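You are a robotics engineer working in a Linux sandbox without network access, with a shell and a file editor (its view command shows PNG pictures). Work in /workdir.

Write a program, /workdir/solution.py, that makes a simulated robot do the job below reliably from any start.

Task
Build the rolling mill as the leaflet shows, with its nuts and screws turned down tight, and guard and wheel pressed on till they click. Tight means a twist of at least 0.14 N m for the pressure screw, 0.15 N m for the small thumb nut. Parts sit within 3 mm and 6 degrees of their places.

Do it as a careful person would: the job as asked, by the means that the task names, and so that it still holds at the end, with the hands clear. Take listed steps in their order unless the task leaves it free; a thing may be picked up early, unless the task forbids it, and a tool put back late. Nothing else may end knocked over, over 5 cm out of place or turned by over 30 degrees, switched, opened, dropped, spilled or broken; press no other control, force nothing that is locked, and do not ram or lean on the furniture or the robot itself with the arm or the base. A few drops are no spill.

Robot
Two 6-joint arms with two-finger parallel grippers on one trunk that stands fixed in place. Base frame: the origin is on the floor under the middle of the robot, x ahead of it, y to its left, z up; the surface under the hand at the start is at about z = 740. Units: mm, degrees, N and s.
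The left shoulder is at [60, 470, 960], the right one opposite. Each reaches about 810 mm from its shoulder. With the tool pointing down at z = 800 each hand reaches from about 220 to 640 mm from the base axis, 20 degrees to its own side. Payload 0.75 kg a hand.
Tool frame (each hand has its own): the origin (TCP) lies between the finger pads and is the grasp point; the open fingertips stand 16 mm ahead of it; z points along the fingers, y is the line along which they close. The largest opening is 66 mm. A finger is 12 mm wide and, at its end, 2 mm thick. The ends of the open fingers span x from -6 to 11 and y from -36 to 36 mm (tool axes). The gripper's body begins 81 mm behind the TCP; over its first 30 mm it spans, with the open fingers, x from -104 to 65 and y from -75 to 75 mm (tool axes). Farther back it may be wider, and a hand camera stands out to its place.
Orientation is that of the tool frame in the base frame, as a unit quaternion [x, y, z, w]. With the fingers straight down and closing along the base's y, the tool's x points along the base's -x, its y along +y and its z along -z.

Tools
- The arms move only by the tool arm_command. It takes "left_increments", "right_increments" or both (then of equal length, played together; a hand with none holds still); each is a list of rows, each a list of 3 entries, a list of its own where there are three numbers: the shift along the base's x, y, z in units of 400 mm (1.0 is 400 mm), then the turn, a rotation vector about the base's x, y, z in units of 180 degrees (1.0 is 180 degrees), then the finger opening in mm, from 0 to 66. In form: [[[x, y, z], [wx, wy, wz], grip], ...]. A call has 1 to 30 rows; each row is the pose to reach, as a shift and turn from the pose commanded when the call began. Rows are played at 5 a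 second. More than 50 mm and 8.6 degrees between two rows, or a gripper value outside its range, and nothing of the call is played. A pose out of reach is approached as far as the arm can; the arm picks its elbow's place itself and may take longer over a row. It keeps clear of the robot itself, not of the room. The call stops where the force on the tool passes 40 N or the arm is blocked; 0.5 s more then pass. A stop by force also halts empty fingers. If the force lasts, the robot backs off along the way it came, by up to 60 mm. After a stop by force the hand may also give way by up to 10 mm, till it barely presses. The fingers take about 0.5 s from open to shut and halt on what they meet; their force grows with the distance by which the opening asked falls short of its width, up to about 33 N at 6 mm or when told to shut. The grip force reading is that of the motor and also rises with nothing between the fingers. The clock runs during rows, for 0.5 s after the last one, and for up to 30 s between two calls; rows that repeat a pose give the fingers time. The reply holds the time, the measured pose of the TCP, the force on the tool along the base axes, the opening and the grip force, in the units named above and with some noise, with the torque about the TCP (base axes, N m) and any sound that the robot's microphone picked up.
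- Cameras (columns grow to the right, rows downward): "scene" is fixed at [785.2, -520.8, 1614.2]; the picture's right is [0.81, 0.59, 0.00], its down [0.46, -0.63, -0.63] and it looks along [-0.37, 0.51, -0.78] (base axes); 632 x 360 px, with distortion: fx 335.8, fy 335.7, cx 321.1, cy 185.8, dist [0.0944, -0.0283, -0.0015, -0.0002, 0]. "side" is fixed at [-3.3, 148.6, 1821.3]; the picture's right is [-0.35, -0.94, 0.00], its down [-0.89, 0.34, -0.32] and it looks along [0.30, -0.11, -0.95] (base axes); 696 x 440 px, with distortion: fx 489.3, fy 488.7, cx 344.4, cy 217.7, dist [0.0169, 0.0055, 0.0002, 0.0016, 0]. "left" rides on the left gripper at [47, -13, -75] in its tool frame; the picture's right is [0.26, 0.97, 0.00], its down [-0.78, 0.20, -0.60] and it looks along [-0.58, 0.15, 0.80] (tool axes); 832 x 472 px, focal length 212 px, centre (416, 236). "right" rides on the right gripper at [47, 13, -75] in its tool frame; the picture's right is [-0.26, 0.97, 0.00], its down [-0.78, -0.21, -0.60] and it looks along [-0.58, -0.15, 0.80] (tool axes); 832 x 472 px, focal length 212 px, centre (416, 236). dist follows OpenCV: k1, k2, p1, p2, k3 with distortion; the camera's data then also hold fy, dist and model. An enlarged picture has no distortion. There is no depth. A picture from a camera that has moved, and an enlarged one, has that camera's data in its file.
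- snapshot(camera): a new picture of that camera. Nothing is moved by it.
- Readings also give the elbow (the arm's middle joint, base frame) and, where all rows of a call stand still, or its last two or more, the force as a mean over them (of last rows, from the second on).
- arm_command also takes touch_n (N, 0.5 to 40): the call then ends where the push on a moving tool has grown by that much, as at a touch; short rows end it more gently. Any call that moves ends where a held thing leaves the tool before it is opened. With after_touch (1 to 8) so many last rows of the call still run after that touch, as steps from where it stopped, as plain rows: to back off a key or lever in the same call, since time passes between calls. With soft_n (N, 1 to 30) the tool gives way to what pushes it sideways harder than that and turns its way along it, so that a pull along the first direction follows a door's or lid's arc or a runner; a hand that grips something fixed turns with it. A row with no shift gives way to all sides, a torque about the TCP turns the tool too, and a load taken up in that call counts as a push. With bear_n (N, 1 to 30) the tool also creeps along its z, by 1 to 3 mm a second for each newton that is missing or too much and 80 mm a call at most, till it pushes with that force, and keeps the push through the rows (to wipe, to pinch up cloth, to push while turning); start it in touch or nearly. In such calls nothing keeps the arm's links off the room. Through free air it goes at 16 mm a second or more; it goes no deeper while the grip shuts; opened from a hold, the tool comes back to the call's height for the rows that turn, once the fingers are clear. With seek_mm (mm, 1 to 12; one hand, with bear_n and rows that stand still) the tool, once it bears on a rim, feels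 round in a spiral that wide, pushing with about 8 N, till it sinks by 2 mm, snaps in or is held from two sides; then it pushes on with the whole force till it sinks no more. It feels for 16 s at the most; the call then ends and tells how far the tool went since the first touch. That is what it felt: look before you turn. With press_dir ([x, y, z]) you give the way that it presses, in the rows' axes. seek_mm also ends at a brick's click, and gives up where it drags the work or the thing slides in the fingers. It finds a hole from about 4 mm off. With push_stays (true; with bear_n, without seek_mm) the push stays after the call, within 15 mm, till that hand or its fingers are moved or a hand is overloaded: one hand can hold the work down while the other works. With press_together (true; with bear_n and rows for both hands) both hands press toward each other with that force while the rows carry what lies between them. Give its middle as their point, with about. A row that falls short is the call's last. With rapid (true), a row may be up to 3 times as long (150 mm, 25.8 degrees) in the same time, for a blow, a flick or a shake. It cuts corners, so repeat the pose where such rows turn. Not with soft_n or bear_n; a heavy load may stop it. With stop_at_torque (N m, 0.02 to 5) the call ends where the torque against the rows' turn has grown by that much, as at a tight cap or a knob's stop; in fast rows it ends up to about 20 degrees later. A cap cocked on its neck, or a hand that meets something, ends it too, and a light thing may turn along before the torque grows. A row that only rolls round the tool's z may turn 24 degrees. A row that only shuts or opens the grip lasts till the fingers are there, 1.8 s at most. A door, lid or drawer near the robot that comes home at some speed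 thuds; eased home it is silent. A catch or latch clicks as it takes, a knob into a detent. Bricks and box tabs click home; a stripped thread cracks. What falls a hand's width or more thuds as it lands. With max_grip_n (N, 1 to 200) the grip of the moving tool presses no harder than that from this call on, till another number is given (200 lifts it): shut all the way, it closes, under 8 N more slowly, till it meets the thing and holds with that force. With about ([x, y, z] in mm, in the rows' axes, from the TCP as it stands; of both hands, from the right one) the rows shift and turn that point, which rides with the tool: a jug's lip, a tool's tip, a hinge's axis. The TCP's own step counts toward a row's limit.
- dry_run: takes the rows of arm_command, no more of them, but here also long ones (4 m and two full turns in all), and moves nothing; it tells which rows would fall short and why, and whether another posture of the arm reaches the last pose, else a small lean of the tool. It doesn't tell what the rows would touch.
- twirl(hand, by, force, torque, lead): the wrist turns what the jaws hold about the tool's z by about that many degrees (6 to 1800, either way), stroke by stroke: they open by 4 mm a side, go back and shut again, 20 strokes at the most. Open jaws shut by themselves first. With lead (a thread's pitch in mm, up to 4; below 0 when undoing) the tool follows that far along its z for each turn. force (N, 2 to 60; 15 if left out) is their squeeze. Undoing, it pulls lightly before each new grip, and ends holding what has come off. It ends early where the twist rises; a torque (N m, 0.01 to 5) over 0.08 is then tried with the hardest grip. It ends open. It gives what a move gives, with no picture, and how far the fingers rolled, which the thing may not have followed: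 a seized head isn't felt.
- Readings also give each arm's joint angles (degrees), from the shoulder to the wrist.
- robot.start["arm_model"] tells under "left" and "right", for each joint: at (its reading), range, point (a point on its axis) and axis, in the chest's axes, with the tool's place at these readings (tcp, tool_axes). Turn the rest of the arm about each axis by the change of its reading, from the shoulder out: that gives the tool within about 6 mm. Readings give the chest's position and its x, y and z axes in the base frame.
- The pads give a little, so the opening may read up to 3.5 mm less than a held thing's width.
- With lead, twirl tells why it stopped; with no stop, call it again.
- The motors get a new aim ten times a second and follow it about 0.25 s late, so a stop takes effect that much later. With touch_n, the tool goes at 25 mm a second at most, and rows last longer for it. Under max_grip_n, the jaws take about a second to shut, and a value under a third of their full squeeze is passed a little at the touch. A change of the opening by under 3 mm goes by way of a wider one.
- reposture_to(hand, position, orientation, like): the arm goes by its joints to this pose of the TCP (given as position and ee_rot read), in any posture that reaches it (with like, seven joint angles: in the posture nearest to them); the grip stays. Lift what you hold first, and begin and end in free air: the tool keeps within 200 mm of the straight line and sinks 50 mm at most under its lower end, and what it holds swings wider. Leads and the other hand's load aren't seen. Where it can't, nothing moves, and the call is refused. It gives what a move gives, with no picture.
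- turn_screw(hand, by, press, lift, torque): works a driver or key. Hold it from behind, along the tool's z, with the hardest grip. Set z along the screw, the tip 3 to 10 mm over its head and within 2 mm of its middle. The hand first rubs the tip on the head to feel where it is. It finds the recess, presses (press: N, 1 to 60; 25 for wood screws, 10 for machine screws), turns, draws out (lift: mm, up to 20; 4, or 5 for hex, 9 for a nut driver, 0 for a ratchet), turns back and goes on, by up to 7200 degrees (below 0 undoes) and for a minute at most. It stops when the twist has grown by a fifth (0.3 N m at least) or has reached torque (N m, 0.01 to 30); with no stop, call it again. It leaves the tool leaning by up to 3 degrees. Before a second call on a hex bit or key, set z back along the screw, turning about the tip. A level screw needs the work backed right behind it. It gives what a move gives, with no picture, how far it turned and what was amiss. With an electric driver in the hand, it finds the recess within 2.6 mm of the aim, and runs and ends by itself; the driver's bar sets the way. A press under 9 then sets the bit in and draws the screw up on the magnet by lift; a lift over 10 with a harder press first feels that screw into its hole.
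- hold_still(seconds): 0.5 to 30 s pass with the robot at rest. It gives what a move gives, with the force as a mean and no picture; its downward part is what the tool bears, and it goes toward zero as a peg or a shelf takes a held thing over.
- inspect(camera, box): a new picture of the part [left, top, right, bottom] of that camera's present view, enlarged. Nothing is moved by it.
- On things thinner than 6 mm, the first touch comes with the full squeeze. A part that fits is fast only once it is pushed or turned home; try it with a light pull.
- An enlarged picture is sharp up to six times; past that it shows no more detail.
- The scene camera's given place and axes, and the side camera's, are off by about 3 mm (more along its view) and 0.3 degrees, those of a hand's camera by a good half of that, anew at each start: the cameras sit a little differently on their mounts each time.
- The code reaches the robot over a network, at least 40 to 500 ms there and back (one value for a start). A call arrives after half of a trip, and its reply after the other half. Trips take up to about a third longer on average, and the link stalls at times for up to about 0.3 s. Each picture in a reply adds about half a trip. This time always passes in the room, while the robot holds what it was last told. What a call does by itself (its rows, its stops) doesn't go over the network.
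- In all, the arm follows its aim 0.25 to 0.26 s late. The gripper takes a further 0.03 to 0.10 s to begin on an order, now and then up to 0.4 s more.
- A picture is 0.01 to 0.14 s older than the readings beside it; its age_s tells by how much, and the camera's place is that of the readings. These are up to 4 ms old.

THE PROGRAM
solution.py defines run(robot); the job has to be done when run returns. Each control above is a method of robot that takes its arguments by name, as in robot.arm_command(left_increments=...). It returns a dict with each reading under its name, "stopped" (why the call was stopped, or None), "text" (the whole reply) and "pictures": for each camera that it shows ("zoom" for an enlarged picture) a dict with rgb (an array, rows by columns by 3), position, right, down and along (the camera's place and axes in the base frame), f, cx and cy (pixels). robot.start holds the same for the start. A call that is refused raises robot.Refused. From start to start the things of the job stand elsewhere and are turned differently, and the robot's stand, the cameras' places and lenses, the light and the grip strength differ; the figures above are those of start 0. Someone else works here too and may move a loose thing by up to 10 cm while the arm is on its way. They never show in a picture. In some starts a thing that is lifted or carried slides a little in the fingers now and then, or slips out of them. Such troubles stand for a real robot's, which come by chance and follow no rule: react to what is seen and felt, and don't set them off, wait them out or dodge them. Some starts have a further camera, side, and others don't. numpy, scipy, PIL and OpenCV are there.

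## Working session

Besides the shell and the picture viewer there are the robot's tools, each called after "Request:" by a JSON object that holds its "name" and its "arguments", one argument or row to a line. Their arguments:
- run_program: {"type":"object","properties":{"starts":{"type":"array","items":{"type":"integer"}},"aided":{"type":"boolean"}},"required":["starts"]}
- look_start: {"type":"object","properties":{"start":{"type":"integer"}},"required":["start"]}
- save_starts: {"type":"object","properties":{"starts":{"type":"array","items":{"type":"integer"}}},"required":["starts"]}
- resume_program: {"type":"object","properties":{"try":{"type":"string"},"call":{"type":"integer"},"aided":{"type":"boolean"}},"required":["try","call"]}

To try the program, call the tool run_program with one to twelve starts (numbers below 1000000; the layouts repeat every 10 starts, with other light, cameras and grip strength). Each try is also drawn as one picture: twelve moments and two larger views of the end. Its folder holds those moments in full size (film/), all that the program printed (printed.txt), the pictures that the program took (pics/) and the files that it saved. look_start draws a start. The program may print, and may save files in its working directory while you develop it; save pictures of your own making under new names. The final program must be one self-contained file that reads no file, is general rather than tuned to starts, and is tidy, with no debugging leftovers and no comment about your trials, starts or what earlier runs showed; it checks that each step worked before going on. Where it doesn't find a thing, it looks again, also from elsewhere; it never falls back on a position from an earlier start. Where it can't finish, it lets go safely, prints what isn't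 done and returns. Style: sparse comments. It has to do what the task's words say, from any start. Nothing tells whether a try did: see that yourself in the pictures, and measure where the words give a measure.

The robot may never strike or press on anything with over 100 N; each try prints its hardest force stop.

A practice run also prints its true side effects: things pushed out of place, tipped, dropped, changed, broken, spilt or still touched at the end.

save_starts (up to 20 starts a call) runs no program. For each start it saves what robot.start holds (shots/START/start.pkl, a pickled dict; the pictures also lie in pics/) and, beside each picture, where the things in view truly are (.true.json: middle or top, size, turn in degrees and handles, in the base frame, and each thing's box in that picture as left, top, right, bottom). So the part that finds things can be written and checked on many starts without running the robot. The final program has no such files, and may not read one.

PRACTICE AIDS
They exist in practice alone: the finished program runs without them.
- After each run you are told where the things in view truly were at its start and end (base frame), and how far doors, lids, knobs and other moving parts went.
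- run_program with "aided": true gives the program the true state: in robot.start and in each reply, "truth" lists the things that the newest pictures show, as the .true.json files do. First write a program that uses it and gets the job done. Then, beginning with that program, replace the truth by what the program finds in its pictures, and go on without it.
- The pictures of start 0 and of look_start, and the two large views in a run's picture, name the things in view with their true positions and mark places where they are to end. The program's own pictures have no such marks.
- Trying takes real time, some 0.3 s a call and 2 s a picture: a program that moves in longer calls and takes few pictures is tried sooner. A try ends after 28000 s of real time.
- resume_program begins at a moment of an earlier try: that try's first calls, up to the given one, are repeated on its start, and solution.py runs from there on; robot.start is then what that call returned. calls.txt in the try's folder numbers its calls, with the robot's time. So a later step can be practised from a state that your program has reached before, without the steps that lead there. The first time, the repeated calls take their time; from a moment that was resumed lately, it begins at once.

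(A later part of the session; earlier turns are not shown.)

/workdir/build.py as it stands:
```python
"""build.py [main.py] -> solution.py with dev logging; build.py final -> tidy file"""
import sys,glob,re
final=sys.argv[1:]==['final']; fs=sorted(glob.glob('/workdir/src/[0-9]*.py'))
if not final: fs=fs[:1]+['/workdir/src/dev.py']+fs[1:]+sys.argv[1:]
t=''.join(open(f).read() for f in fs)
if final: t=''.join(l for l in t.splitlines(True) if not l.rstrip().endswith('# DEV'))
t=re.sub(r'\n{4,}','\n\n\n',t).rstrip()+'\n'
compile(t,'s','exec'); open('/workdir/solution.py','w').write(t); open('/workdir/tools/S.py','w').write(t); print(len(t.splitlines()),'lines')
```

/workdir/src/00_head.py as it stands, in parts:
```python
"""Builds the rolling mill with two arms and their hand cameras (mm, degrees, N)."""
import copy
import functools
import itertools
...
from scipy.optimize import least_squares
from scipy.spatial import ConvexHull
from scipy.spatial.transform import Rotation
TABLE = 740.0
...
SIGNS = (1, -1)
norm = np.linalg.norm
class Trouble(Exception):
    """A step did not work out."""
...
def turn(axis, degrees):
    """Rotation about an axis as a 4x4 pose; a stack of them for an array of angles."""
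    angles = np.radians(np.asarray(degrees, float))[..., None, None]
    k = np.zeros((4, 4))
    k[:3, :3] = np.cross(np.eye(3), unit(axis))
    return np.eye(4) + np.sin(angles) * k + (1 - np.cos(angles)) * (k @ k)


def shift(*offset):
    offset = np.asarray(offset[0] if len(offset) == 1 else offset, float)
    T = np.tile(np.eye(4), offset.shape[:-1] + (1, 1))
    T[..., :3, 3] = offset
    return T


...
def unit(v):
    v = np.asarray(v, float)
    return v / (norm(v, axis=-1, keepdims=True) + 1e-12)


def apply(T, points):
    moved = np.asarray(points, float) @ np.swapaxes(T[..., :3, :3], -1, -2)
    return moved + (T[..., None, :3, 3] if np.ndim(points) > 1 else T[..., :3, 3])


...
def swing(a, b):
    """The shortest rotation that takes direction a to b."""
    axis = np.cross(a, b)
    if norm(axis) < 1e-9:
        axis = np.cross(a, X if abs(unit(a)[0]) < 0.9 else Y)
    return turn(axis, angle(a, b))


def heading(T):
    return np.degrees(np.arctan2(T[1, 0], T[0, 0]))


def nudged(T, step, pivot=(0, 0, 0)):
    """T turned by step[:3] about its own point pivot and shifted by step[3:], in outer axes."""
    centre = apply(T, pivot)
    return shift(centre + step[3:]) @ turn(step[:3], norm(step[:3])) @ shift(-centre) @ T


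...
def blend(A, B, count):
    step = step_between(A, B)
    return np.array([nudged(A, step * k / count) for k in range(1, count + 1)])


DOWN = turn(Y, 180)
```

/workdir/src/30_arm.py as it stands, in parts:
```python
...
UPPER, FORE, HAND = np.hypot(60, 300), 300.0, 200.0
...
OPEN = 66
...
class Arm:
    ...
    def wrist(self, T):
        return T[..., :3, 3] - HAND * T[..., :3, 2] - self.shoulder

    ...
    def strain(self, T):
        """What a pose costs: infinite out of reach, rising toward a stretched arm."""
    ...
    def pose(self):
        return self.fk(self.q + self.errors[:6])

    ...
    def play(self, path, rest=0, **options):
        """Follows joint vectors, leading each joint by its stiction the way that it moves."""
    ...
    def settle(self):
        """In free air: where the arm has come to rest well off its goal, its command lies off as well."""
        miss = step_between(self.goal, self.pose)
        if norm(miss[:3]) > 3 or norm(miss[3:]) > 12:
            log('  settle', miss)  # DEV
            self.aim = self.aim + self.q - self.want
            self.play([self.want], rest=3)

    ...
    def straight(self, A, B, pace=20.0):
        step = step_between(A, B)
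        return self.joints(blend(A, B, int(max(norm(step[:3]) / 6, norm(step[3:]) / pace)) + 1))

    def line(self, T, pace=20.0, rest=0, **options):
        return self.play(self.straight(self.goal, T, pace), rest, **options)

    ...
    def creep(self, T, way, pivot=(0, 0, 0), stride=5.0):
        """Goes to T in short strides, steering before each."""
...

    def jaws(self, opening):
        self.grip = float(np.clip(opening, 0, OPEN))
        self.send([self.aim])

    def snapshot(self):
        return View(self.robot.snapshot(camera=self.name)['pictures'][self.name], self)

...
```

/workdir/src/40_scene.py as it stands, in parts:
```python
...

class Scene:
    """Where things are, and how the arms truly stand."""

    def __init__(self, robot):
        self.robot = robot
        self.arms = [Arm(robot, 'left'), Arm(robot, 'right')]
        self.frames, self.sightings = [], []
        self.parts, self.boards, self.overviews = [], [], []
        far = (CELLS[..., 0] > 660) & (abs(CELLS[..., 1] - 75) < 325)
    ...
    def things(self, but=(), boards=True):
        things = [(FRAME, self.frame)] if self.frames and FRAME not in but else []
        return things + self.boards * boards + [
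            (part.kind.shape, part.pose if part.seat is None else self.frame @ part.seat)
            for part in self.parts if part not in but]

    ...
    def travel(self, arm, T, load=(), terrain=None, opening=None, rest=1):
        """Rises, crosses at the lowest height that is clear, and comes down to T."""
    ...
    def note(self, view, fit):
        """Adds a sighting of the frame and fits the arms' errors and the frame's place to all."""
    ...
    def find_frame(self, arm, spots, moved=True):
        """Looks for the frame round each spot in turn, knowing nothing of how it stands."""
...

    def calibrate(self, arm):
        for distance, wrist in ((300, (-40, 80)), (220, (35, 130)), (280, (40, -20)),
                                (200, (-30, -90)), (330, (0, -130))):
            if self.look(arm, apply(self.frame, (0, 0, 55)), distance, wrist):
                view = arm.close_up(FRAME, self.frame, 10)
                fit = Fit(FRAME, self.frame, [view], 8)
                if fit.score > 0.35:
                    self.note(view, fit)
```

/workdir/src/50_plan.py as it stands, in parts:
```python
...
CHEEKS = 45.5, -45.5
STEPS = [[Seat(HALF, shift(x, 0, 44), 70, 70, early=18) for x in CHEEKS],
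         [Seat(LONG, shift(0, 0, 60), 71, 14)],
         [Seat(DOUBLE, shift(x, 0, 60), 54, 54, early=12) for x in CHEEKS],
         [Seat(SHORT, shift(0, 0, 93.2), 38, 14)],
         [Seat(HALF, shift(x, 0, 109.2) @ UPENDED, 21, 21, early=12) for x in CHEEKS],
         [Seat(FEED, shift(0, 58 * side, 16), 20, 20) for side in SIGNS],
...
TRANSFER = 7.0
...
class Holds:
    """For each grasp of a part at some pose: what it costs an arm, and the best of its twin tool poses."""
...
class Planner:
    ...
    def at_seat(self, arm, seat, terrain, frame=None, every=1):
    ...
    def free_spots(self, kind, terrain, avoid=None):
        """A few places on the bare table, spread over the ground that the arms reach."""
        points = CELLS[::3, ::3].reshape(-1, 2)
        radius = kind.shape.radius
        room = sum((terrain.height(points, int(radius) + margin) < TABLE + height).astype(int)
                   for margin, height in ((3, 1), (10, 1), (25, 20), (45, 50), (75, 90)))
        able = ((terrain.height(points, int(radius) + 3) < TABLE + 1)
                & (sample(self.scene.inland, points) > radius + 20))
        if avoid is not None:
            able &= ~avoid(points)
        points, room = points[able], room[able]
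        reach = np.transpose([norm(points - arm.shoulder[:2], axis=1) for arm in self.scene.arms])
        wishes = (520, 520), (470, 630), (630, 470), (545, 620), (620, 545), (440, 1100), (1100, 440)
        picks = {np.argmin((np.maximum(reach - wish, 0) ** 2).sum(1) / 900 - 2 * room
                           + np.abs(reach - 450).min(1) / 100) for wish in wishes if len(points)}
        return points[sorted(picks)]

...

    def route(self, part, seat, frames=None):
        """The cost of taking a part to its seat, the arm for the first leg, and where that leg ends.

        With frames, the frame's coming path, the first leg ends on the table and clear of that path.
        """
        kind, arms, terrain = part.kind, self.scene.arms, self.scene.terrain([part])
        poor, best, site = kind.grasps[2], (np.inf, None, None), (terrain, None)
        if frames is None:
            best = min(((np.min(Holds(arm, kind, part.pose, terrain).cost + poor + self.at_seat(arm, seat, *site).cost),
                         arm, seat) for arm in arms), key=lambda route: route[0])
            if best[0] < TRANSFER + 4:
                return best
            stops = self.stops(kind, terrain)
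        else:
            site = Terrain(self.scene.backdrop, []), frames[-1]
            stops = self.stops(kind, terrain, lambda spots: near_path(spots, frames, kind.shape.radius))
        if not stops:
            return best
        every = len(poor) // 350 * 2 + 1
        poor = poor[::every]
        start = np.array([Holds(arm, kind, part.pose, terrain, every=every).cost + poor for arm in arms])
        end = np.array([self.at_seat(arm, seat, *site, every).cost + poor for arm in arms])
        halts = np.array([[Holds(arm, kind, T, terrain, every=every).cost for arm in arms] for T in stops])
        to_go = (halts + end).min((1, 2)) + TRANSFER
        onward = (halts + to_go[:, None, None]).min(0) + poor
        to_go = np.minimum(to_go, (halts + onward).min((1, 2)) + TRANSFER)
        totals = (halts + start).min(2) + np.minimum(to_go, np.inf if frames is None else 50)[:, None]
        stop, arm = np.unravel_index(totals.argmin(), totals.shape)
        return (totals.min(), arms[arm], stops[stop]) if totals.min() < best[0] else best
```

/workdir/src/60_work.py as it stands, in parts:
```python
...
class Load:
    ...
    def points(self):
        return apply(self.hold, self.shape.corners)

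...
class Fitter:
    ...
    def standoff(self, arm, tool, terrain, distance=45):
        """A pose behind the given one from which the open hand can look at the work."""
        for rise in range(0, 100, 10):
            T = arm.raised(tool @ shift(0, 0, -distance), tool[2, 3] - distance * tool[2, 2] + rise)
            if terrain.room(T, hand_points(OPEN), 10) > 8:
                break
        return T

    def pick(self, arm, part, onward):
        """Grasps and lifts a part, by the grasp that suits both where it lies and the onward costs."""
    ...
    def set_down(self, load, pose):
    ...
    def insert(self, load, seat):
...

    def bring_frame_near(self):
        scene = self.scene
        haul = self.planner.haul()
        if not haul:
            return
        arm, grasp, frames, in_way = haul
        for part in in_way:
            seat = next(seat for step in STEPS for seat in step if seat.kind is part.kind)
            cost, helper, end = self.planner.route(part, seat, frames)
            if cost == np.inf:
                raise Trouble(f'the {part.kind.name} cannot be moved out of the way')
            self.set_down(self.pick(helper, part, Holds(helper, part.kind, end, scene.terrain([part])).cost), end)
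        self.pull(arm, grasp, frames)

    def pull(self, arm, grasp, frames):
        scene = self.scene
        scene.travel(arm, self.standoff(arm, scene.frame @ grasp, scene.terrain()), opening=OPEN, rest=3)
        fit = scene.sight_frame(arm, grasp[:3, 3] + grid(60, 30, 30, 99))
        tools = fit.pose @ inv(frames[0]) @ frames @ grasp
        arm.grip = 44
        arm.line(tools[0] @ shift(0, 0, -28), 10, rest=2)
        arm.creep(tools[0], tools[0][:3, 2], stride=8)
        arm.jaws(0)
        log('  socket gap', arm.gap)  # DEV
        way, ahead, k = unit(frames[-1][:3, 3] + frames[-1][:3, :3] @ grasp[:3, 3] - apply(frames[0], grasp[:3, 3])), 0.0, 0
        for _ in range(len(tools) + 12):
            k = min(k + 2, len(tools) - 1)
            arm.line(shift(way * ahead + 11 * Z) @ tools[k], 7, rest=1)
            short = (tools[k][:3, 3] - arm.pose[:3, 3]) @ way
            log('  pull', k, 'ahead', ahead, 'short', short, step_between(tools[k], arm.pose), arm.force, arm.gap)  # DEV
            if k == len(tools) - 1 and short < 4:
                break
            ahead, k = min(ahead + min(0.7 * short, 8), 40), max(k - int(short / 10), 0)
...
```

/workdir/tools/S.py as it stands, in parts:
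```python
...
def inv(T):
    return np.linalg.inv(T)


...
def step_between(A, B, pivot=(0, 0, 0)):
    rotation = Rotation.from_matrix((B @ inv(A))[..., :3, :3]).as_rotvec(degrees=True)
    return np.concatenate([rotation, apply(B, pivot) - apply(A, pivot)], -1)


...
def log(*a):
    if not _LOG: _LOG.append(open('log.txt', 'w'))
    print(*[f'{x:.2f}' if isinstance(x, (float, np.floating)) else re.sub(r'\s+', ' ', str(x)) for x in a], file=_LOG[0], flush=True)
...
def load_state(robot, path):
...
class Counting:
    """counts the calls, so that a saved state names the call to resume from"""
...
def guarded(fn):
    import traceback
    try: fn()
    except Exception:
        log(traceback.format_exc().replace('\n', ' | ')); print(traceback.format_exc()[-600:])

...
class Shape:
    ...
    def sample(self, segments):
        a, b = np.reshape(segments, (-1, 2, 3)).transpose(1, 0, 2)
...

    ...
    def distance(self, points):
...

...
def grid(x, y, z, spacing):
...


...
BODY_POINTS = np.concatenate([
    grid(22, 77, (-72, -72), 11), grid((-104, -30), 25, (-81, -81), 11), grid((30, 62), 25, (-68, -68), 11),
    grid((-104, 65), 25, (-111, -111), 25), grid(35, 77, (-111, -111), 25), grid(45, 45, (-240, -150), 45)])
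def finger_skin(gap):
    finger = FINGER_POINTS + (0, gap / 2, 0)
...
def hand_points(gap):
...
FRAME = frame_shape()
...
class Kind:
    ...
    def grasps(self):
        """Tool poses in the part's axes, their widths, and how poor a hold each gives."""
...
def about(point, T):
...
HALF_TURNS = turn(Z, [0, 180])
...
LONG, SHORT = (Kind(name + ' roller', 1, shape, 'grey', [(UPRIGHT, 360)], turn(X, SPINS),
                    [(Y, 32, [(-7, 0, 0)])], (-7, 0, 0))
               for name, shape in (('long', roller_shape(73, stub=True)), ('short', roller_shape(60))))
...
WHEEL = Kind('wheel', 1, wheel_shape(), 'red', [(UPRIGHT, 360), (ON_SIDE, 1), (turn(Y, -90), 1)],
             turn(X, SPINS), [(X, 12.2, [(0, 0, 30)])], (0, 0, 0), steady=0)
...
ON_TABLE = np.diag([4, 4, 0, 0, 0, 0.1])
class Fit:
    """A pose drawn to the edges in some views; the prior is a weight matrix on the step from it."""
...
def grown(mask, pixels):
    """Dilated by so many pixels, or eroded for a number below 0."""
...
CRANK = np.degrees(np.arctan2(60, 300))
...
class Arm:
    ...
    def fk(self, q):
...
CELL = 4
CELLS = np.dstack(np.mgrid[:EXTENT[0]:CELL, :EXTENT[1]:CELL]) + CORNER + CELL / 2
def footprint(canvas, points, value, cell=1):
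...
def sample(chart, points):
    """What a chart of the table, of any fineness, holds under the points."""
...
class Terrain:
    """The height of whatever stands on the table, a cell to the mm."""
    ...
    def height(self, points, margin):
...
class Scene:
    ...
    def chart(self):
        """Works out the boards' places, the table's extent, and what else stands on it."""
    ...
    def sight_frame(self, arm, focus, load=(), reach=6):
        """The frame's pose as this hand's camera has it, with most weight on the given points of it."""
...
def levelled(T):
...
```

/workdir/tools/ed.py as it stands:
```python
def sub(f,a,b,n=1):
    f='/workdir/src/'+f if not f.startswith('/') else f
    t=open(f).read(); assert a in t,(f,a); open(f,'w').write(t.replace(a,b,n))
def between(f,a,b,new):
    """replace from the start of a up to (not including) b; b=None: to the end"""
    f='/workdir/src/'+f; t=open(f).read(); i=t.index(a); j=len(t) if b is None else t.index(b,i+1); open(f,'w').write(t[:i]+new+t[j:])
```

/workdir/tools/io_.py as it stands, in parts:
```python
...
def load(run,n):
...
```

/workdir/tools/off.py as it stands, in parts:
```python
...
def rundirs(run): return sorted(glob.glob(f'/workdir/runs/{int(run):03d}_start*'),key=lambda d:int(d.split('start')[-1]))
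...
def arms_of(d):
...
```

```bash
cd /workdir/tools; cat > fr.py <<'EOF'
from off import *
np.set_printoptions(linewidth=200,suppress=True,precision=2)
A,B=[],[]
def JT(arm,q):
    J=step_between(arm.fk(q),arm.fk(q+np.eye(6)*.01)).T*100   # per degree
    J[3:]*=57.3/1000
    return np.linalg.inv(J.T)[3:]
for d in rundirs(15):
    sc,c=arms_of(d); a0=len(A)
    for name,clock,n,q,aim,want,slack,force,gap in c['trace']:
        if abs(slack).min()<.99 or q[4]<25: continue
        arm=sc.arms[name=='right']; M=JT(arm,q)
        s1=np.sin(np.radians(q[1]+CRANK)); s2=np.sin(np.radians(q[1]+q[2]))
        A.append(np.c_[M*slack,M[:,1]*slack[1]*s1,M[:,1]*slack[1]*s2,M[:,2]*slack[2]*s2,M[:,1],M[:,2]]); B.append(force)
    a,b=np.concatenate(A[a0:]),np.concatenate(B[a0:]); x=np.linalg.lstsq(a,b,rcond=None)[0]; print(len(b)//3,x,(a@x-b).std(),b.std())
a,b=np.concatenate(A),np.concatenate(B); x=np.linalg.lstsq(a,b,rcond=None)[0]; print(x,(a@x-b).std(),b.std())
EOF
python3 fr.py
```

```text
27 [-0.25 -2.97 -6.12  0.05 -0.42 -0.   -1.    1.09  4.66  0.63  0.2 ] 1.0819012786388025 8.854186031071645
28 [ -0.21   9.87 -15.67  -0.08  -0.06  -0.07  -1.1  -11.91  14.66   0.58  -0.05] 1.978635086226058 8.49055263966864
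26 [ -0.28  -5.03 -28.97   0.56  -0.21   0.03  -0.85   3.2   28.2    0.57   0.12] 1.3671131852076512 7.891450029205349
25 [-0.25 -6.57 -6.05  0.16 -0.21 -0.01 -1.64  4.88  4.74  0.71  0.22] 1.0174472659837264 9.254866731737536
26 [ -0.29 -21.9   -5.6    0.13  -0.1   -0.01  -1.22  20.59   4.06   0.64   0.12] 1.2180530459669803 9.385842360591989
29 [ -0.19  -2.41 -18.58   0.06  -0.12   0.08  -0.29   0.5   17.49   0.47   0.18] 1.8201278356358688 8.366291069824692
28 [ -0.25   2.7  -17.67  -0.03  -0.02  -0.    -0.73  -4.68  16.26   0.52   0.18] 1.1527920667834135 10.015116904458845
27 [-0.24  7.48 -5.95 -0.35 -0.53  0.18 -1.17 -9.97  4.91  0.66 -0.04] 1.7774247402015684 8.851764725710659
27 [-0.28 -8.62 -5.13  0.21 -0.17  0.01 -0.7   6.88  3.59  0.47  0.05] 1.0332673722380061 9.003685844517806
28 [-0.23 -5.31 -7.84  0.07 -0.06  0.02 -1.2   3.62  6.43  0.51  0.03] 1.0107990940636302 8.546795622892894
[ -0.24  -7.07 -10.51   0.1   -0.17   0.03  -0.84   5.23   9.24   0.52   0.08] 1.6626872712650798 8.897308640061247
```

```bash
cd /workdir
cat > src/55_haul.py <<'EOF'

    def frame_cost(self, frames):
        """How awkward the work is with the frame at each of these poses."""
        def least(point, attitudes, prices):
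            tools = frames[:, None] @ shift(point) @ np.concatenate([attitudes @ T for T in HALF_TURNS])
            return np.min([np.minimum(arm.strain(tools).min(1) + price, 12 + price + np.maximum(
                norm(arm.wrist(tools), axis=2).min(1) - 590, 0) / 4) for arm, price in zip(self.scene.arms, prices)], 0)

        upright = DOWN @ turn(Z, [0, 90])
        across = turn(X, [-15, 0, 15]) @ DOWN
        along = across @ turn(Z, 90)
        cost = least((-7, 0, 140), across, (0, 99)) * 2
        cost += least((98, 0, 60), turn(X, [-50, -35, 35, 50]) @ shift(0, 0, 55) @ along[1], (20, 0))
        for x in CHEEKS:
            cost += least((x, 0, 140), along, (0, 4)) * 2 + least((x, 0, 205), upright, (3, 0)) * 2
            cost += sum(least((x, 34 * side, 172), upright, (3, 0)) for side in SIGNS) * 2
        return cost

    def haul(self):
        """The shoves that bring the frame within easy reach, each with its arm and what is in its way."""
        scene, shoves = self.scene, Shoves()
        loose = [part for part in scene.parts if part.seat is None and part.kind not in (LONG, SHORT, WHEEL)]
        fixed, touched = scene.terrain(loose + [FRAME]), Bystanders(loose)
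        frames, spent, swept, plans = scene.frame[None], np.zeros(1), np.zeros(1, int), [[]]
        best = self.frame_cost(frames)[0] - 2, []
        for _ in range(16):
            tools = frames[:, None, None] @ shoves.tools
            strains = np.array([arm.strain(tools).max(2) for arm in scene.arms])
            node, k = np.nonzero(strains.min(0) < np.inf)
            ends = frames[node] @ shoves.motions[k]
            hand = apply(tools[node, k].astype('f4'), shoves.hand).reshape(len(k), -1, 3)
            rims = apply(ends, FRAME_RIM)
            clear = ((fixed.height(hand, 9) + 8 < hand[..., 2]).all(1) & (fixed.height(rims, 9) < TABLE + 1).all(1)
                     & (sample(scene.inland, apply(ends, FRAME_RIM * 0.8)) > 0).all(1))
            near = touched(hand) | touched(rims)
            paid = spent[node] + 1 + strains.min(0)[node, k] / 3
            cost = paid + TRANSFER * touched.among(swept[node] | near).sum(1)
            order = np.argsort(np.where(clear, cost, np.inf))[:clear.sum()]
            places = np.c_[ends[order, :2, 3] / 10, ends[order, :2, 0] * 8].round()
            order = order[np.unique(places, axis=0, return_index=True)[1]]
            if not len(order):
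                break
            total = cost[order] + self.frame_cost(ends[order])
            order = order[np.argsort(total)[:60]]
            plans = [plans[node[i]] + [Shove(scene.arms[strains[:, node[i], k[i]].argmin()], shoves.tools[k[i]],
                                             np.r_[hand[i], rims[i]], touched.named(near[i]), ends[i])] for i in order]
            frames, spent, swept = ends[order], paid[order], (swept[node] | near)[order]
            if total.min() < best[0]:
                best = total.min(), plans[0]
            elif len(plans[0]) > len(best[1]) + 3:
                break
        log('haul', best[0], 'stay', self.frame_cost(scene.frame[None]), ''.join(s.arm.name[0] for s in best[1]), [(*s.end[:2, 3].round().astype(int).tolist(), round(heading(s.end))) for s in best[1][:1] + best[1][-1:]], [p.kind.name for p in {p for s in best[1] for p in s.in_way}])  # DEV
        return best[1]


FRAME_RIM = np.concatenate([grid((-88, 64), (y, y), (0, 0), 12) for y in (-76, 76)]
                           + [grid((x, x), 76, (0, 0), 12) for x in (-88, 64)])
Shove = collections.namedtuple('Shove', 'arm tools swept in_way end')


class Bystanders:
    """Tells, as bits, which of some parts each set of points comes too near."""

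    def __init__(self, parts):
        self.parts, self.bits = parts, 1 << np.arange(len(parts))
        self.chart, self.taller = np.zeros(CELLS.shape[:2], int), np.zeros(400, int)
        for part, bit in zip(parts, self.bits):
            corners, cells = apply(part.pose, part.kind.shape.corners), np.zeros(self.chart.shape, 'u1')
            footprint(cells, corners, 1, CELL)
            self.chart[grown(cells, 4) > 0] |= bit
            self.taller[:int(corners[:, 2].max() - TABLE) + 12] |= bit

    def __call__(self, points):
        heights = np.clip(points[..., 2] - TABLE, 0, 399).astype(int)
        return np.bitwise_or.reduce(sample(self.chart, points) & self.taller[heights], 1)

    def among(self, bits):
        return np.expand_dims(bits, -1) & self.bits > 0

    def named(self, bits):
        return list(itertools.compress(self.parts, self.among(bits)))


@functools.lru_cache
class Shoves:
    """Ways to move the frame with one pad of the open hand: by a swing of the wrist, as the big joints rub.

    tools: the tool's pose before and after; motions: the frame's pose after; all on the frame as it stood.
    """

    def __init__(self):
        faces = [((0, b * 44.2, 31), b * Y, stroke) for b in SIGNS for stroke in (25, 50)]
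        for a, b, stroke in itertools.product(SIGNS, SIGNS, (20, 36)):
            faces += [((a * 45.5, b * y, 66), s * b * Y, stroke) for y, s in ((16, 1), (46, -1))]
            faces += [((a * x, b * 37, 62), s * a * X, stroke) for x, s in ((37.6, 1), (53.4, -1))]
        found, hand = [], hand_points(OPEN)
        for (point, way, stroke), tilt, side in itertools.product(faces, (0, 36, -36, 49, -49, 62, -62), SIGNS):
            attitude = turn(way, tilt) @ turn(Z, np.degrees(np.arctan2(-way[0], way[1])) + 90 - 90 * side) @ DOWN
            axis = np.cross(attitude[:3, 2], way)
            start = shift(point - 5 * way) @ turn(axis, -5) @ attitude @ shift(0, side * OPEN / 2, -4)
            end = about(apply(start, -HAND * Z), turn(axis, np.degrees((stroke + 5) / HAND))) @ start
            motion = shoved(np.array(point), way, stroke)
            after = inv(motion) @ shift(-7 * way) @ end
            if all(FRAME.distance(apply(T @ shift(0, 0, -back), hand)).min() > margin
                   for T, margin in ((start, 2), (after, 0)) for back in (0, 15, 30)):
                found.append(((start, end), motion))
        self.tools, self.motions = map(np.array, zip(*found))
        self.hand = np.r_[finger_skin(OPEN)[::7], BODY_POINTS[::2]].astype('f4')


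def shoved(point, way, stroke):
    """Where the frame gets to as a point of it is moved: it swings in behind that point."""
    frame = np.eye(4)
    for _ in range(6):
        lever = frame[:3, :3] @ ((point + 8 * X) * (1, 1, 0))
        swerve = np.degrees(np.cross(lever, way)[2] / (lever @ lever + 58 ** 2))
        frame = nudged(frame, np.r_[0, 0, swerve, way] * stroke / 6, point)
    return frame
EOF
python3 - <<'EOF'
import sys; sys.path.insert(0,'/workdir/tools')
from ed import *
sub('00_head.py',"import copy\n","import collections\nimport copy\n")
between('50_plan.py',"    def route(self","        if not stops:",'''    def route(self, part, seat, haul=None):
        """The cost of taking a part to its seat, the arm for the first leg, and where that leg ends.

        With a haul of the frame to come, the first leg ends on the table and clear of that haul.
        """
        kind, arms, terrain = part.kind, self.scene.arms, self.scene.terrain([part])
        poor, best, site = kind.grasps[2], (np.inf, None, None), (terrain, None)
        if haul is None:
            best = min(((np.min(Holds(arm, kind, part.pose, terrain).cost + poor + self.at_seat(arm, seat, *site).cost),
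                         arm, seat) for arm in arms), key=lambda route: route[0])
            if best[0] < TRANSFER + 4:
                return best
            stops = self.stops(kind, terrain)
        else:
            site = Terrain(self.scene.backdrop, []), haul[-1].end
            swept = np.concatenate([shove.swept for shove in haul] + [apply(haul[-1].end, FRAME_RIM * 1.3)])
            stops = self.stops(kind, terrain, swept[swept[:, 2] < TABLE + 2 * kind.shape.radius + 15])
''')
sub('50_plan.py',"np.inf if frames is None else 50","np.inf if haul is None else 50")
sub('50_plan.py',"            able &= ~avoid(points)\n","            able &= KDTree(avoid[:, :2]).query(points)[0] > radius + 25\n            able &= Delaunay(avoid[avoid[:, 2] < TABLE + 1, :2]).find_simplex(points) < 0\n")
sub('00_head.py',"import ConvexHull","import ConvexHull, Delaunay, KDTree")
between('60_work.py',"    def bring_frame_near",None,'''    def bring_frame_near(self):
        scene = self.scene
        for _ in range(30):
            haul = self.planner.haul()
            if not haul:
                return
            if not haul[0].in_way:
                self.shove(haul[0])
            for part in haul[0].in_way:
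                seat = next(seat for step in STEPS for seat in step if seat.kind is part.kind)
                cost, arm, end = self.planner.route(part, seat, haul)
                if cost == np.inf:
                    raise Trouble(f'the {part.kind.name} cannot be moved out of the way')
                self.set_down(self.pick(arm, part, Holds(arm, part.kind, end, scene.terrain([part])).cost), end)

    def shove(self, shove):
        scene, arm = self.scene, shove.arm
        scene.travel(arm, self.standoff(arm, scene.frame @ shove.tools[0], scene.terrain()), opening=OPEN, rest=3)
        frame = scene.sight_frame(arm, shove.tools[0][:3, 3] + grid(45, 45, 40, 99)).pose
        start, end = frame @ shove.tools
        arm.line(start @ shift(0, 0, -30), 10, rest=2)
        if not arm.creep(start, start[:3, 2], stride=11):
            raise Trouble('the hand met something by the frame')
        way = unit(end[:3, 3] - start[:3, 3])
        done = arm.swing(end)
        arm.relax()
        log('  shove', done, step_between(end, arm.pose), arm.force)  # DEV
        motion = step_between(scene.frame, shove.end) * (arm.pose[:3, 3] - start[:3, 3]) @ way / norm(end[:3, 3] - start[:3, 3]) if 0 else 0
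        arm.line(shift(-4 * way) @ arm.goal, 4)
        arm.line(arm.goal @ shift(0, 0, -45), 9, rest=3)
        scene.refind_frame(arm, blend(scene.frame, shove.end, 4)[::-1])
''')
sub('60_work.py',"        motion = step_between(scene.frame, shove.end) * (arm.pose[:3, 3] - start[:3, 3]) @ way / norm(end[:3, 3] - start[:3, 3]) if 0 else 0\n","")
sub('30_arm.py',"    def jaws(self",'''    def swing(self, T):
        """Goes to T against a load, making up for what the waist and the wrist yield."""
        path = self.straight(self.goal, T, 8)
        for q in [*path, *[path[-1]] * 6]:
            if q is not path[-1] and norm(step_between(self.pose, T)[3:]) < 5:
                break
            self.trim = np.clip(self.trim + 0.8 * (self.want - self.q) * (1, 0, 0, 1, 1, 0), -9, 9)
            if not self.play([q], rest=1):
                return False
            log('    swing', step_between(T, self.pose), self.force, self.trim, self.gap)  # DEV
        return True

    def relax(self):
        """Takes the strain off the joints where they stand."""
        self.trim = np.zeros(6)
        self.play([self.q], rest=1)

    def jaws(self''')
sub('30_arm.py',"if q is not path[-1] and norm(","if norm(")
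sub('40_scene.py',"    def calibrate(self",'''    def refind_frame(self, arm, guesses):
        """Finds the frame after it has been moved, from where the hand is if it can."""
        view, others = arm.snapshot(), self.things(but=[FRAME], boards=False)
        fit = max((Fit(FRAME, levelled(T), [view], 10, others, ON_TABLE) for T in guesses), key=lambda f: f.score)
        log('  refind', fit.score, fit.seen, step_between(guesses[0], fit.pose), fit.pose[:2, 3], heading(fit.pose))  # DEV
        if fit.score < 0.6:
            return self.find_frame(arm, [guesses[0][:2, 3], *FRAME_SPOTS])
        self.frames.append(fit.pose)
        self.note(view, fit)

    def calibrate(self''')
sub('40_scene.py',"class Scene:","FRAME_SPOTS = (480, 30), (400, 30), (580, 30), (480, 180), (480, -120)\n\n\nclass Scene:")
EOF
cat >> tools/off.py <<'EOF'
def state_of(path):
    rb=types.SimpleNamespace(start=None); return load_state(rb,path)
def surveyed(n): return state_of(f'/workdir/runs/020_start{20+n}/surveyed.pkl')
EOF
cat > tools/hl.py <<'EOF'
from off import *
import time
np.set_printoptions(linewidth=200,suppress=True,precision=1)
t=time.time(); print(len(Shoves().tools),time.time()-t)
for n in map(int,sys.argv[1:] or range(10)):
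    S.log=lambda *a:None; f=surveyed(n); sc=f.scene; t=time.time(); S.log=lambda *a:print(n,sc.frame[:2,3],round(heading(sc.frame)),*[round(float(x),1) if isinstance(x,float) else x for x in a],end=' ')
    h=f.planner.haul(); print(f'{time.time()-t:.1f}s')
EOF
python3 build.py mains/t3.py; cd tools; python3 hl.py
```

```text
1953 lines
84 1.1031248569488525
0 [455.9  89.5] 145 haul 45.4 stay [177.3] llrlr [(428, 96, 158), (339, 61, -178)] ['half bearing'] 1.0s
1 [493.7  44.3] -90 haul 46.5 stay [307.4] rlrrrllrlll [(481, 41, -99), (361, 20, -107)] ['pressure screw', 'feed table'] 1.3s
2 [525.9  81.8] -94 haul 56.9 stay [317.4] llrlrrrrlllrl [(516, 52, -84), (365, 14, -105)] ['half bearing', 'yoke', 'guard'] 1.4s
3 [592.9 -10.5] 90 haul 81.0 stay [708.8] lllrlrrrlrlrrrl [(580, -7, 99), (384, -15, 93)] ['half bearing', 'pressure screw', 'feed table', 'nut'] 1.4s
4 [536.2 -51. ] -88 haul 74.0 stay [474.] llrlrrrlrlrrrl [(523, -49, -79), (346, -70, -100)] ['pressure screw', 'half bearing', 'double bearing', 'nut', 'double bearing', 'nut'] 1.5s
5 [426.5  52.2] 98 haul 41.5 stay [164.5] rrlrllrl [(424, 36, 105), (357, 14, 100)] ['half bearing'] 1.1s
6 [396.2 -59.1] 90 haul 30.4 stay [107.7] rrrlrr [(389, -29, 80), (340, -56, 88)] ['double bearing'] 0.9s
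7 [448.7  99.6] -93 haul 47.3 stay [99.1] ll [(435, 103, -85), (424, 131, -98)] ['double bearing'] 0.5s
8 [494.3  51. ] -118 haul 60.3 stay [268.7] lrrllrllrr [(484, 60, -109), (359, 8, -101)] ['half bearing', 'nut', 'nut', 'double bearing'] 1.2s
9 [547.8 110.3] 138 haul 57.9 stay [343.] lrllll [(521, 125, 128), (432, 152, -177)] ['guard', 'half bearing'] 1.1s
```

```bash
cd /workdir; cat > tools/R <<'EOF'
#!/bin/bash
# R STATEPATH 'python statements using f, sc' : builds a resume program
cat > /workdir/mains/r.py <<EOT


def run(robot):
    f=load_state(Counting(robot),'/workdir/runs/$1.pkl'); sc=f.scene
    def go():
$(echo "$2" | sed 's/^/        /')
    guarded(go)
EOT
cd /workdir; python3 build.py mains/r.py; python3 -c "
import pickle; print('resume call',pickle.load(open('/workdir/runs/$1.pkl','rb'))['ncalls'])"
EOF
chmod +x tools/R; tools/R 020_start25/surveyed "f.bring_frame_near(); save_state(f,'hauled')"
```

```text
1939 lines
resume call 140
```

Request:
{"name": "resume_program", "arguments": {
  "try": "020_start25",
  "call": 140
}}

```text
start 25: the program ran to its end; ended at 321 s after 80 calls; force stops 0; side effects: pressure screw is still touched; picture: runs/023_start25/film.png
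truly, at the start (base frame, mm): mill frame middle [427.0, 41.0, 810.0], turned 98.0 degrees; long roller middle [459.0, 260.0, 773.0], turned 0.0 degrees; short roller middle [522.0, 274.0, 773.0], turned 0.0 degrees; half bearing middle [277.0, -68.0, 748.0], turned -101.0 degrees; double bearing middle [475.0, 407.0, 752.0], turned 64.0 degrees; half bearing middle [393.0, 330.0, 757.0], turned -90.0 degrees; feed table middle [634.0, -247.0, 773.0], turned 8.0 degrees; cheek yoke middle [310.0, -437.0, 749.0], turned -64.0 degrees; half bearing middle [406.0, 423.0, 748.0], turned -173.0 degrees; double bearing middle [562.0, 79.0, 756.0], turned -101.0 degrees; half bearing middle [321.0, 330.0, 757.0], turned -90.0 degrees; feed table middle [423.0, -287.0, 782.0], turned 162.0 degrees; cheek yoke middle [400.0, -113.0, 749.0], turned -84.0 degrees; pressure screw middle [551.0, -98.0, 770.0], turned 50.0 degrees; small thumb nut middle [685.0, -350.0, 747.0], turned 14.0 degrees; small thumb nut middle [272.0, -119.0, 747.0], turned 1.0 degrees
truly, at the end (base frame, mm): mill frame middle [418.0, 34.0, 810.0], turned 99.0 degrees; long roller middle [459.0, 260.0, 773.0], turned 0.0 degrees; short roller middle [522.0, 274.0, 773.0], turned 0.0 degrees; half bearing middle [277.0, -68.0, 748.0], turned -101.0 degrees; double bearing middle [475.0, 407.0, 752.0], turned 64.0 degrees; half bearing middle [393.0, 330.0, 757.0], turned -90.0 degrees; feed table middle [634.0, -247.0, 773.0], turned 8.0 degrees; cheek yoke middle [310.0, -437.0, 749.0], turned -64.0 degrees; half bearing middle [406.0, 423.0, 748.0], turned -173.0 degrees; double bearing middle [562.0, 79.0, 756.0], turned -101.0 degrees; half bearing middle [321.0, 330.0, 757.0], turned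 -90.0 degrees; feed table middle [423.0, -287.0, 782.0], turned 162.0 degrees; cheek yoke middle [400.0, -113.0, 749.0], turned -84.0 degrees; pressure screw middle [551.0, -98.0, 770.0], turned 50.0 degrees; small thumb nut middle [685.0, -350.0, 747.0], turned 14.0 degrees; small thumb nut middle [272.0, -119.0, 747.0], turned 1.0 degrees
self.set_down(self.pick(arm, part, Holds(arm, part.kind, end, scene.terrain([part])).cost), end)
    ~~~~~~~~~~~~~^^^^^^^^^^^^^^^^^^^^^^^^^^^^^^^^^^^^^^^^^^^^^^^^^^^^^^^^^^^^^^^^^^^^^^^^^^^^^^^^^^^
  File "solution.py", line 1814, in set_down
    scene.travel(arm, shift(0, 0, 22) @ target @ inv(load.hold), load.points, terrain, rest=2)
    ~~~~~~~~~~~~^^^^^^^^^^^^^^^^^^^^^^^^^^^^^^^^^^^^^^^^^^^^^^^^^^^^^^^^^^^^^^^^^^^^^^^^^^^^^^
  File "solution.py", line 1181, in travel
    raise Trouble(f'the {arm.name} arm met something on its way')
<run_path>.Trouble: the left arm met something on its way
```

```bash
cd /workdir; tools/L 23 | sed 's/\([0-9]\.[0-9]\)[0-9]/\1/g' | grep -v creep | head -70
```

```text
haul 41.5 stay [164.5] rrlrllrl [(424, 36, 105), (357, 14, 100)] ['half bearing']
 frame 0.8 0.8 [-0.0 0.1 0.0 -0.7 0.1 0.2]
 swing [ 4.6 0.3 2.9 -2.2 19.9 2.5 ] [-4.4 -8.5 1.5] [ 0.1 0.3 0.5 -1.7 -0.8 1.9] 66.0
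 swing [ 3.6 0.0 2.7 -4.3 19.3 4.2] [-4. -2.8 -1. ] [ 0.0 0.3 0.5 -1.5 -0.9 1.9] 66.0
 swing [ 3.2 -0.0 2.4 -4.8 19.0 4.8] [ 0.3 11.2 -4.8] [-0.3 0.3 0.5 -1.4 -0.7 1.9] 66.0
 swing [ 1.2 -0.6 1.4 -6.2 14.1 6.8] [-4.6 7.1 -2.7] [-0.9 0.3 0.5 -1.4 0.3 1.9] 66.0
 swing [ 1.2 -0.3 1.4 -6.0 14.1 6.7] [-8.4 12.9 -1.2] [-1.9 0.3 0.5 -1.2 0.5 1.9] 66.0
 swing [ 1.1 -0.3 1.3 -6.0 14.0 6.7] [-10.8 17.6 -1.6] [-2.8 0.3 0.5 -1.5 0.7 1.9] 66.0
 swing [ 0.9 -0.6 1.6 -5.6 13.7 6.9] [-13.2 21.7 1.3] [-3.8 0.3 0.5 -1.8 0.8 1.9] 66.0
 swing [ 0.7 -0.6 1.6 -5.6 13.6 6.9] [-16.2 20.3 -0.7] [-4.7 0.3 0.5 -1.8 0.9 1.9] 66.0
 swing [ 0.7 -0.6 1.6 -5.6 13.5 6.9] [-22.8 16.7 -0.1] [-5.7 0.3 0.5 -1.8 0.9 1.9] 66.0
STOP right 223.9 stopped in row 2 (right hand): the arm was blocked (hand on something outside); the commanded pose is now the measured one [-0.7 -2.5 0. ]
 shove False [ 2.2 -1.5 1.4 -1.1 18.1 21.0] [ 0.2 0.5 -6.7]
 refind 0.8 0.8 [ 0.0 0.1 -5.1 1.3 11.6 -0.5] [425.0 47.6] 100.0
haul 41.7 stay [160.3] rlrll [(412, 43, 92), (391, 12, 95)] []
 settle [ 0.6 1.0 0.4 3.3 2.9 12.4]
 frame 0.8 0.7 [ 0.1 -0.1 -0.0 -0.5 -0.5 0. ]
 swing [ 0.6 -3.7 -4.1 19.2 3.4 -0.5] [-1.1 -1.3 -0.2] [-0.0 -0.1 0.1 -0.5 0.2 0.2] 66.0
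 swing [ 0.3 -2.7 -3.5 19.7 -0.7 0.1] [ 2. 0.8 -1.3] [-0.1 -0.1 0.1 -0.7 0.4 0.2] 66.0
 swing [ 0.2 -1.6 -3.2 18.7 -2.0 1.2] [ 9.6 3.7 -3.5] [ 0.3 -0.1 0.1 -0.5 0.8 0.2] 66.0
 swing [ 0.2 -0.2 -2.2 15.0 -3.9 2.9] [10.1 -2.6 -1. ] [ 1.0 -0.1 0.1 -0.6 1.4 0.2] 66.0
 swing [ 0.3 0.0 -1.7 13.4 -3.7 3.3] [18.8 -3.1 0.3] [ 2.0 -0.1 0.1 -0.7 1.9 0.2] 66.0
 swing [ 0.2 -0.1 -1.7 13.5 -3.8 3.4] [19.9 -7.9 0. ] [ 3.0 -0.1 0.1 -0.7 1.9 0.2] 66.0
 swing [ 0.3 0.0 -1.7 13.3 -3.6 3.5] [ 21. -10.4 1.1] [ 4.0 -0.1 0.1 -0.5 2. 0.2] 66.0
 swing [ 0.4 0.1 -1.8 13.3 -3.5 3.7] [ 19.5 -16.1 0.8] [ 5.0 -0.1 0.1 -0.5 2.0 0.2] 66.0
 swing [ 0.3 0.2 -1.8 13.3 -3.5 3.8] [ 26.7 -15.3 0.5] [ 6.0 -0.1 0.1 -0.5 2. 0.2] 66.0
STOP right 260.6 stopped in row 1 (right hand): the arm was blocked (hand on something outside); the commanded pose is now the measured one [ 4.9 4.4 -1.3]
 shove False [ 1.4 -1.1 -1.9 17.4 0.2 17.6] [-2.6 -1.8 -7. ]
 refind 0.8 0.7 [ 0.1 -0.2 5.4 8.2 2.2 0.1] [420.5 44.7] 97.1
haul 43.3 stay [131.6] lrrrl [(407, 46, 106), (355, 5, 94)] ['half bearing', 'pressure screw']
 frame 0.7 0.6 [-0.1 0.0 -0.1 1.1 -0.4 0.1]
 swing [ 0.0 -3.4 4.6 20.6 0.9 2.4] [-2.7 1.6 1.8] [ 0.0 0.4 -0. 0.7 0.2 -0.0] 66.0
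 swing [ 0.1 -2.5 3.9 18.9 2.5 1.8] [ 4.2 -1.1 -0.9] [ 0.0 0.4 -0. 0.3 0.3 -0.0] 66.0
 swing [ 0.1 -1.6 2.9 18.4 3.7 2.8] [10.5 -2. -2.9] [ 0.3 0.4 -0. -0.3 0.6 -0.0] 66.0
 swing [-0.5 -0.1 2.3 15.8 3.4 4.6 ] [9.7 6.6 1.6] [ 1.1 0.4 -0. -0.0 1.2 -0.0] 66.0
 swing [-0.6 -0.0 2.4 15.8 3.3 4.7] [19.7 9.2 1.7] [ 2.2 0.4 -0. -0.1 1.5 -0.0] 66.0
 swing [-0.7 0.0 2.3 15.9 3.2 4.7] [19. 14.9 1.3] [ 3.4 0.4 -0. -0.2 1.7 -0.0] 66.0
 swing [-0.9 -0.0 1.9 14.4 2.3 5.2] [20.9 19.8 2.3] [ 4.6 0.4 -0. -0.3 1.8 -0.0] 66.0
 swing [-0.8 -0.1 1.9 14.3 2.4 5.2] [26.3 21.9 0.2] [ 5.7 0.4 -0. -0.7 1.6 -0.0] 66.0
STOP left 293.0 stopped in row 2 (left hand): the arm was blocked (hand on something outside); the commanded pose is now the measured one [-1.8 0.2 0.8]
 shove False [-2.0 -1.3 1.5 18.8 -2.0 17.4] [-0.3 0.1 -8.2]
 refind 0.8 0.7 [-0.1 -0.1 -7.5 10.8 -2.3 0.3] [417.6 43.5] 98.8
haul 42.8 stay [128.8] rrlrl [(404, 39, 91), (352, 11, 96)] ['half bearing', 'pressure screw']
 examine pressure screw 0.8 [0.9 0.8 0. 1. ] [-0.0 -1.4 0.5 -0.4 -0.4 2.8]
pick left pressure screw [ 322.9 -146.8 779.4] cost 0.7 1.0 0.0 tilt 39.8 open 41.4 29.4
 gap 28.2 [ 1.2 -2.4 4. ]
SHORT left 320.6 , approached as far as the arm can: row 8 (row 8: joint 5 at its end (1 is at the shoulder); short by 23.0 mm and 5.0 degrees) right_position: [249.6, -495.1, 1002.6] right_ee_rot: [0.08, 1.0
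Traceback (most recent call last): | File "solution.py", line 143, in guarded | try: fn() | ~~^^ | File "solution.py", line 1938, in go | f.bring_frame_near(); save_state(f,'hauled') | ~~~~~~~~~~~~~~~~~~^^ | Fi
```

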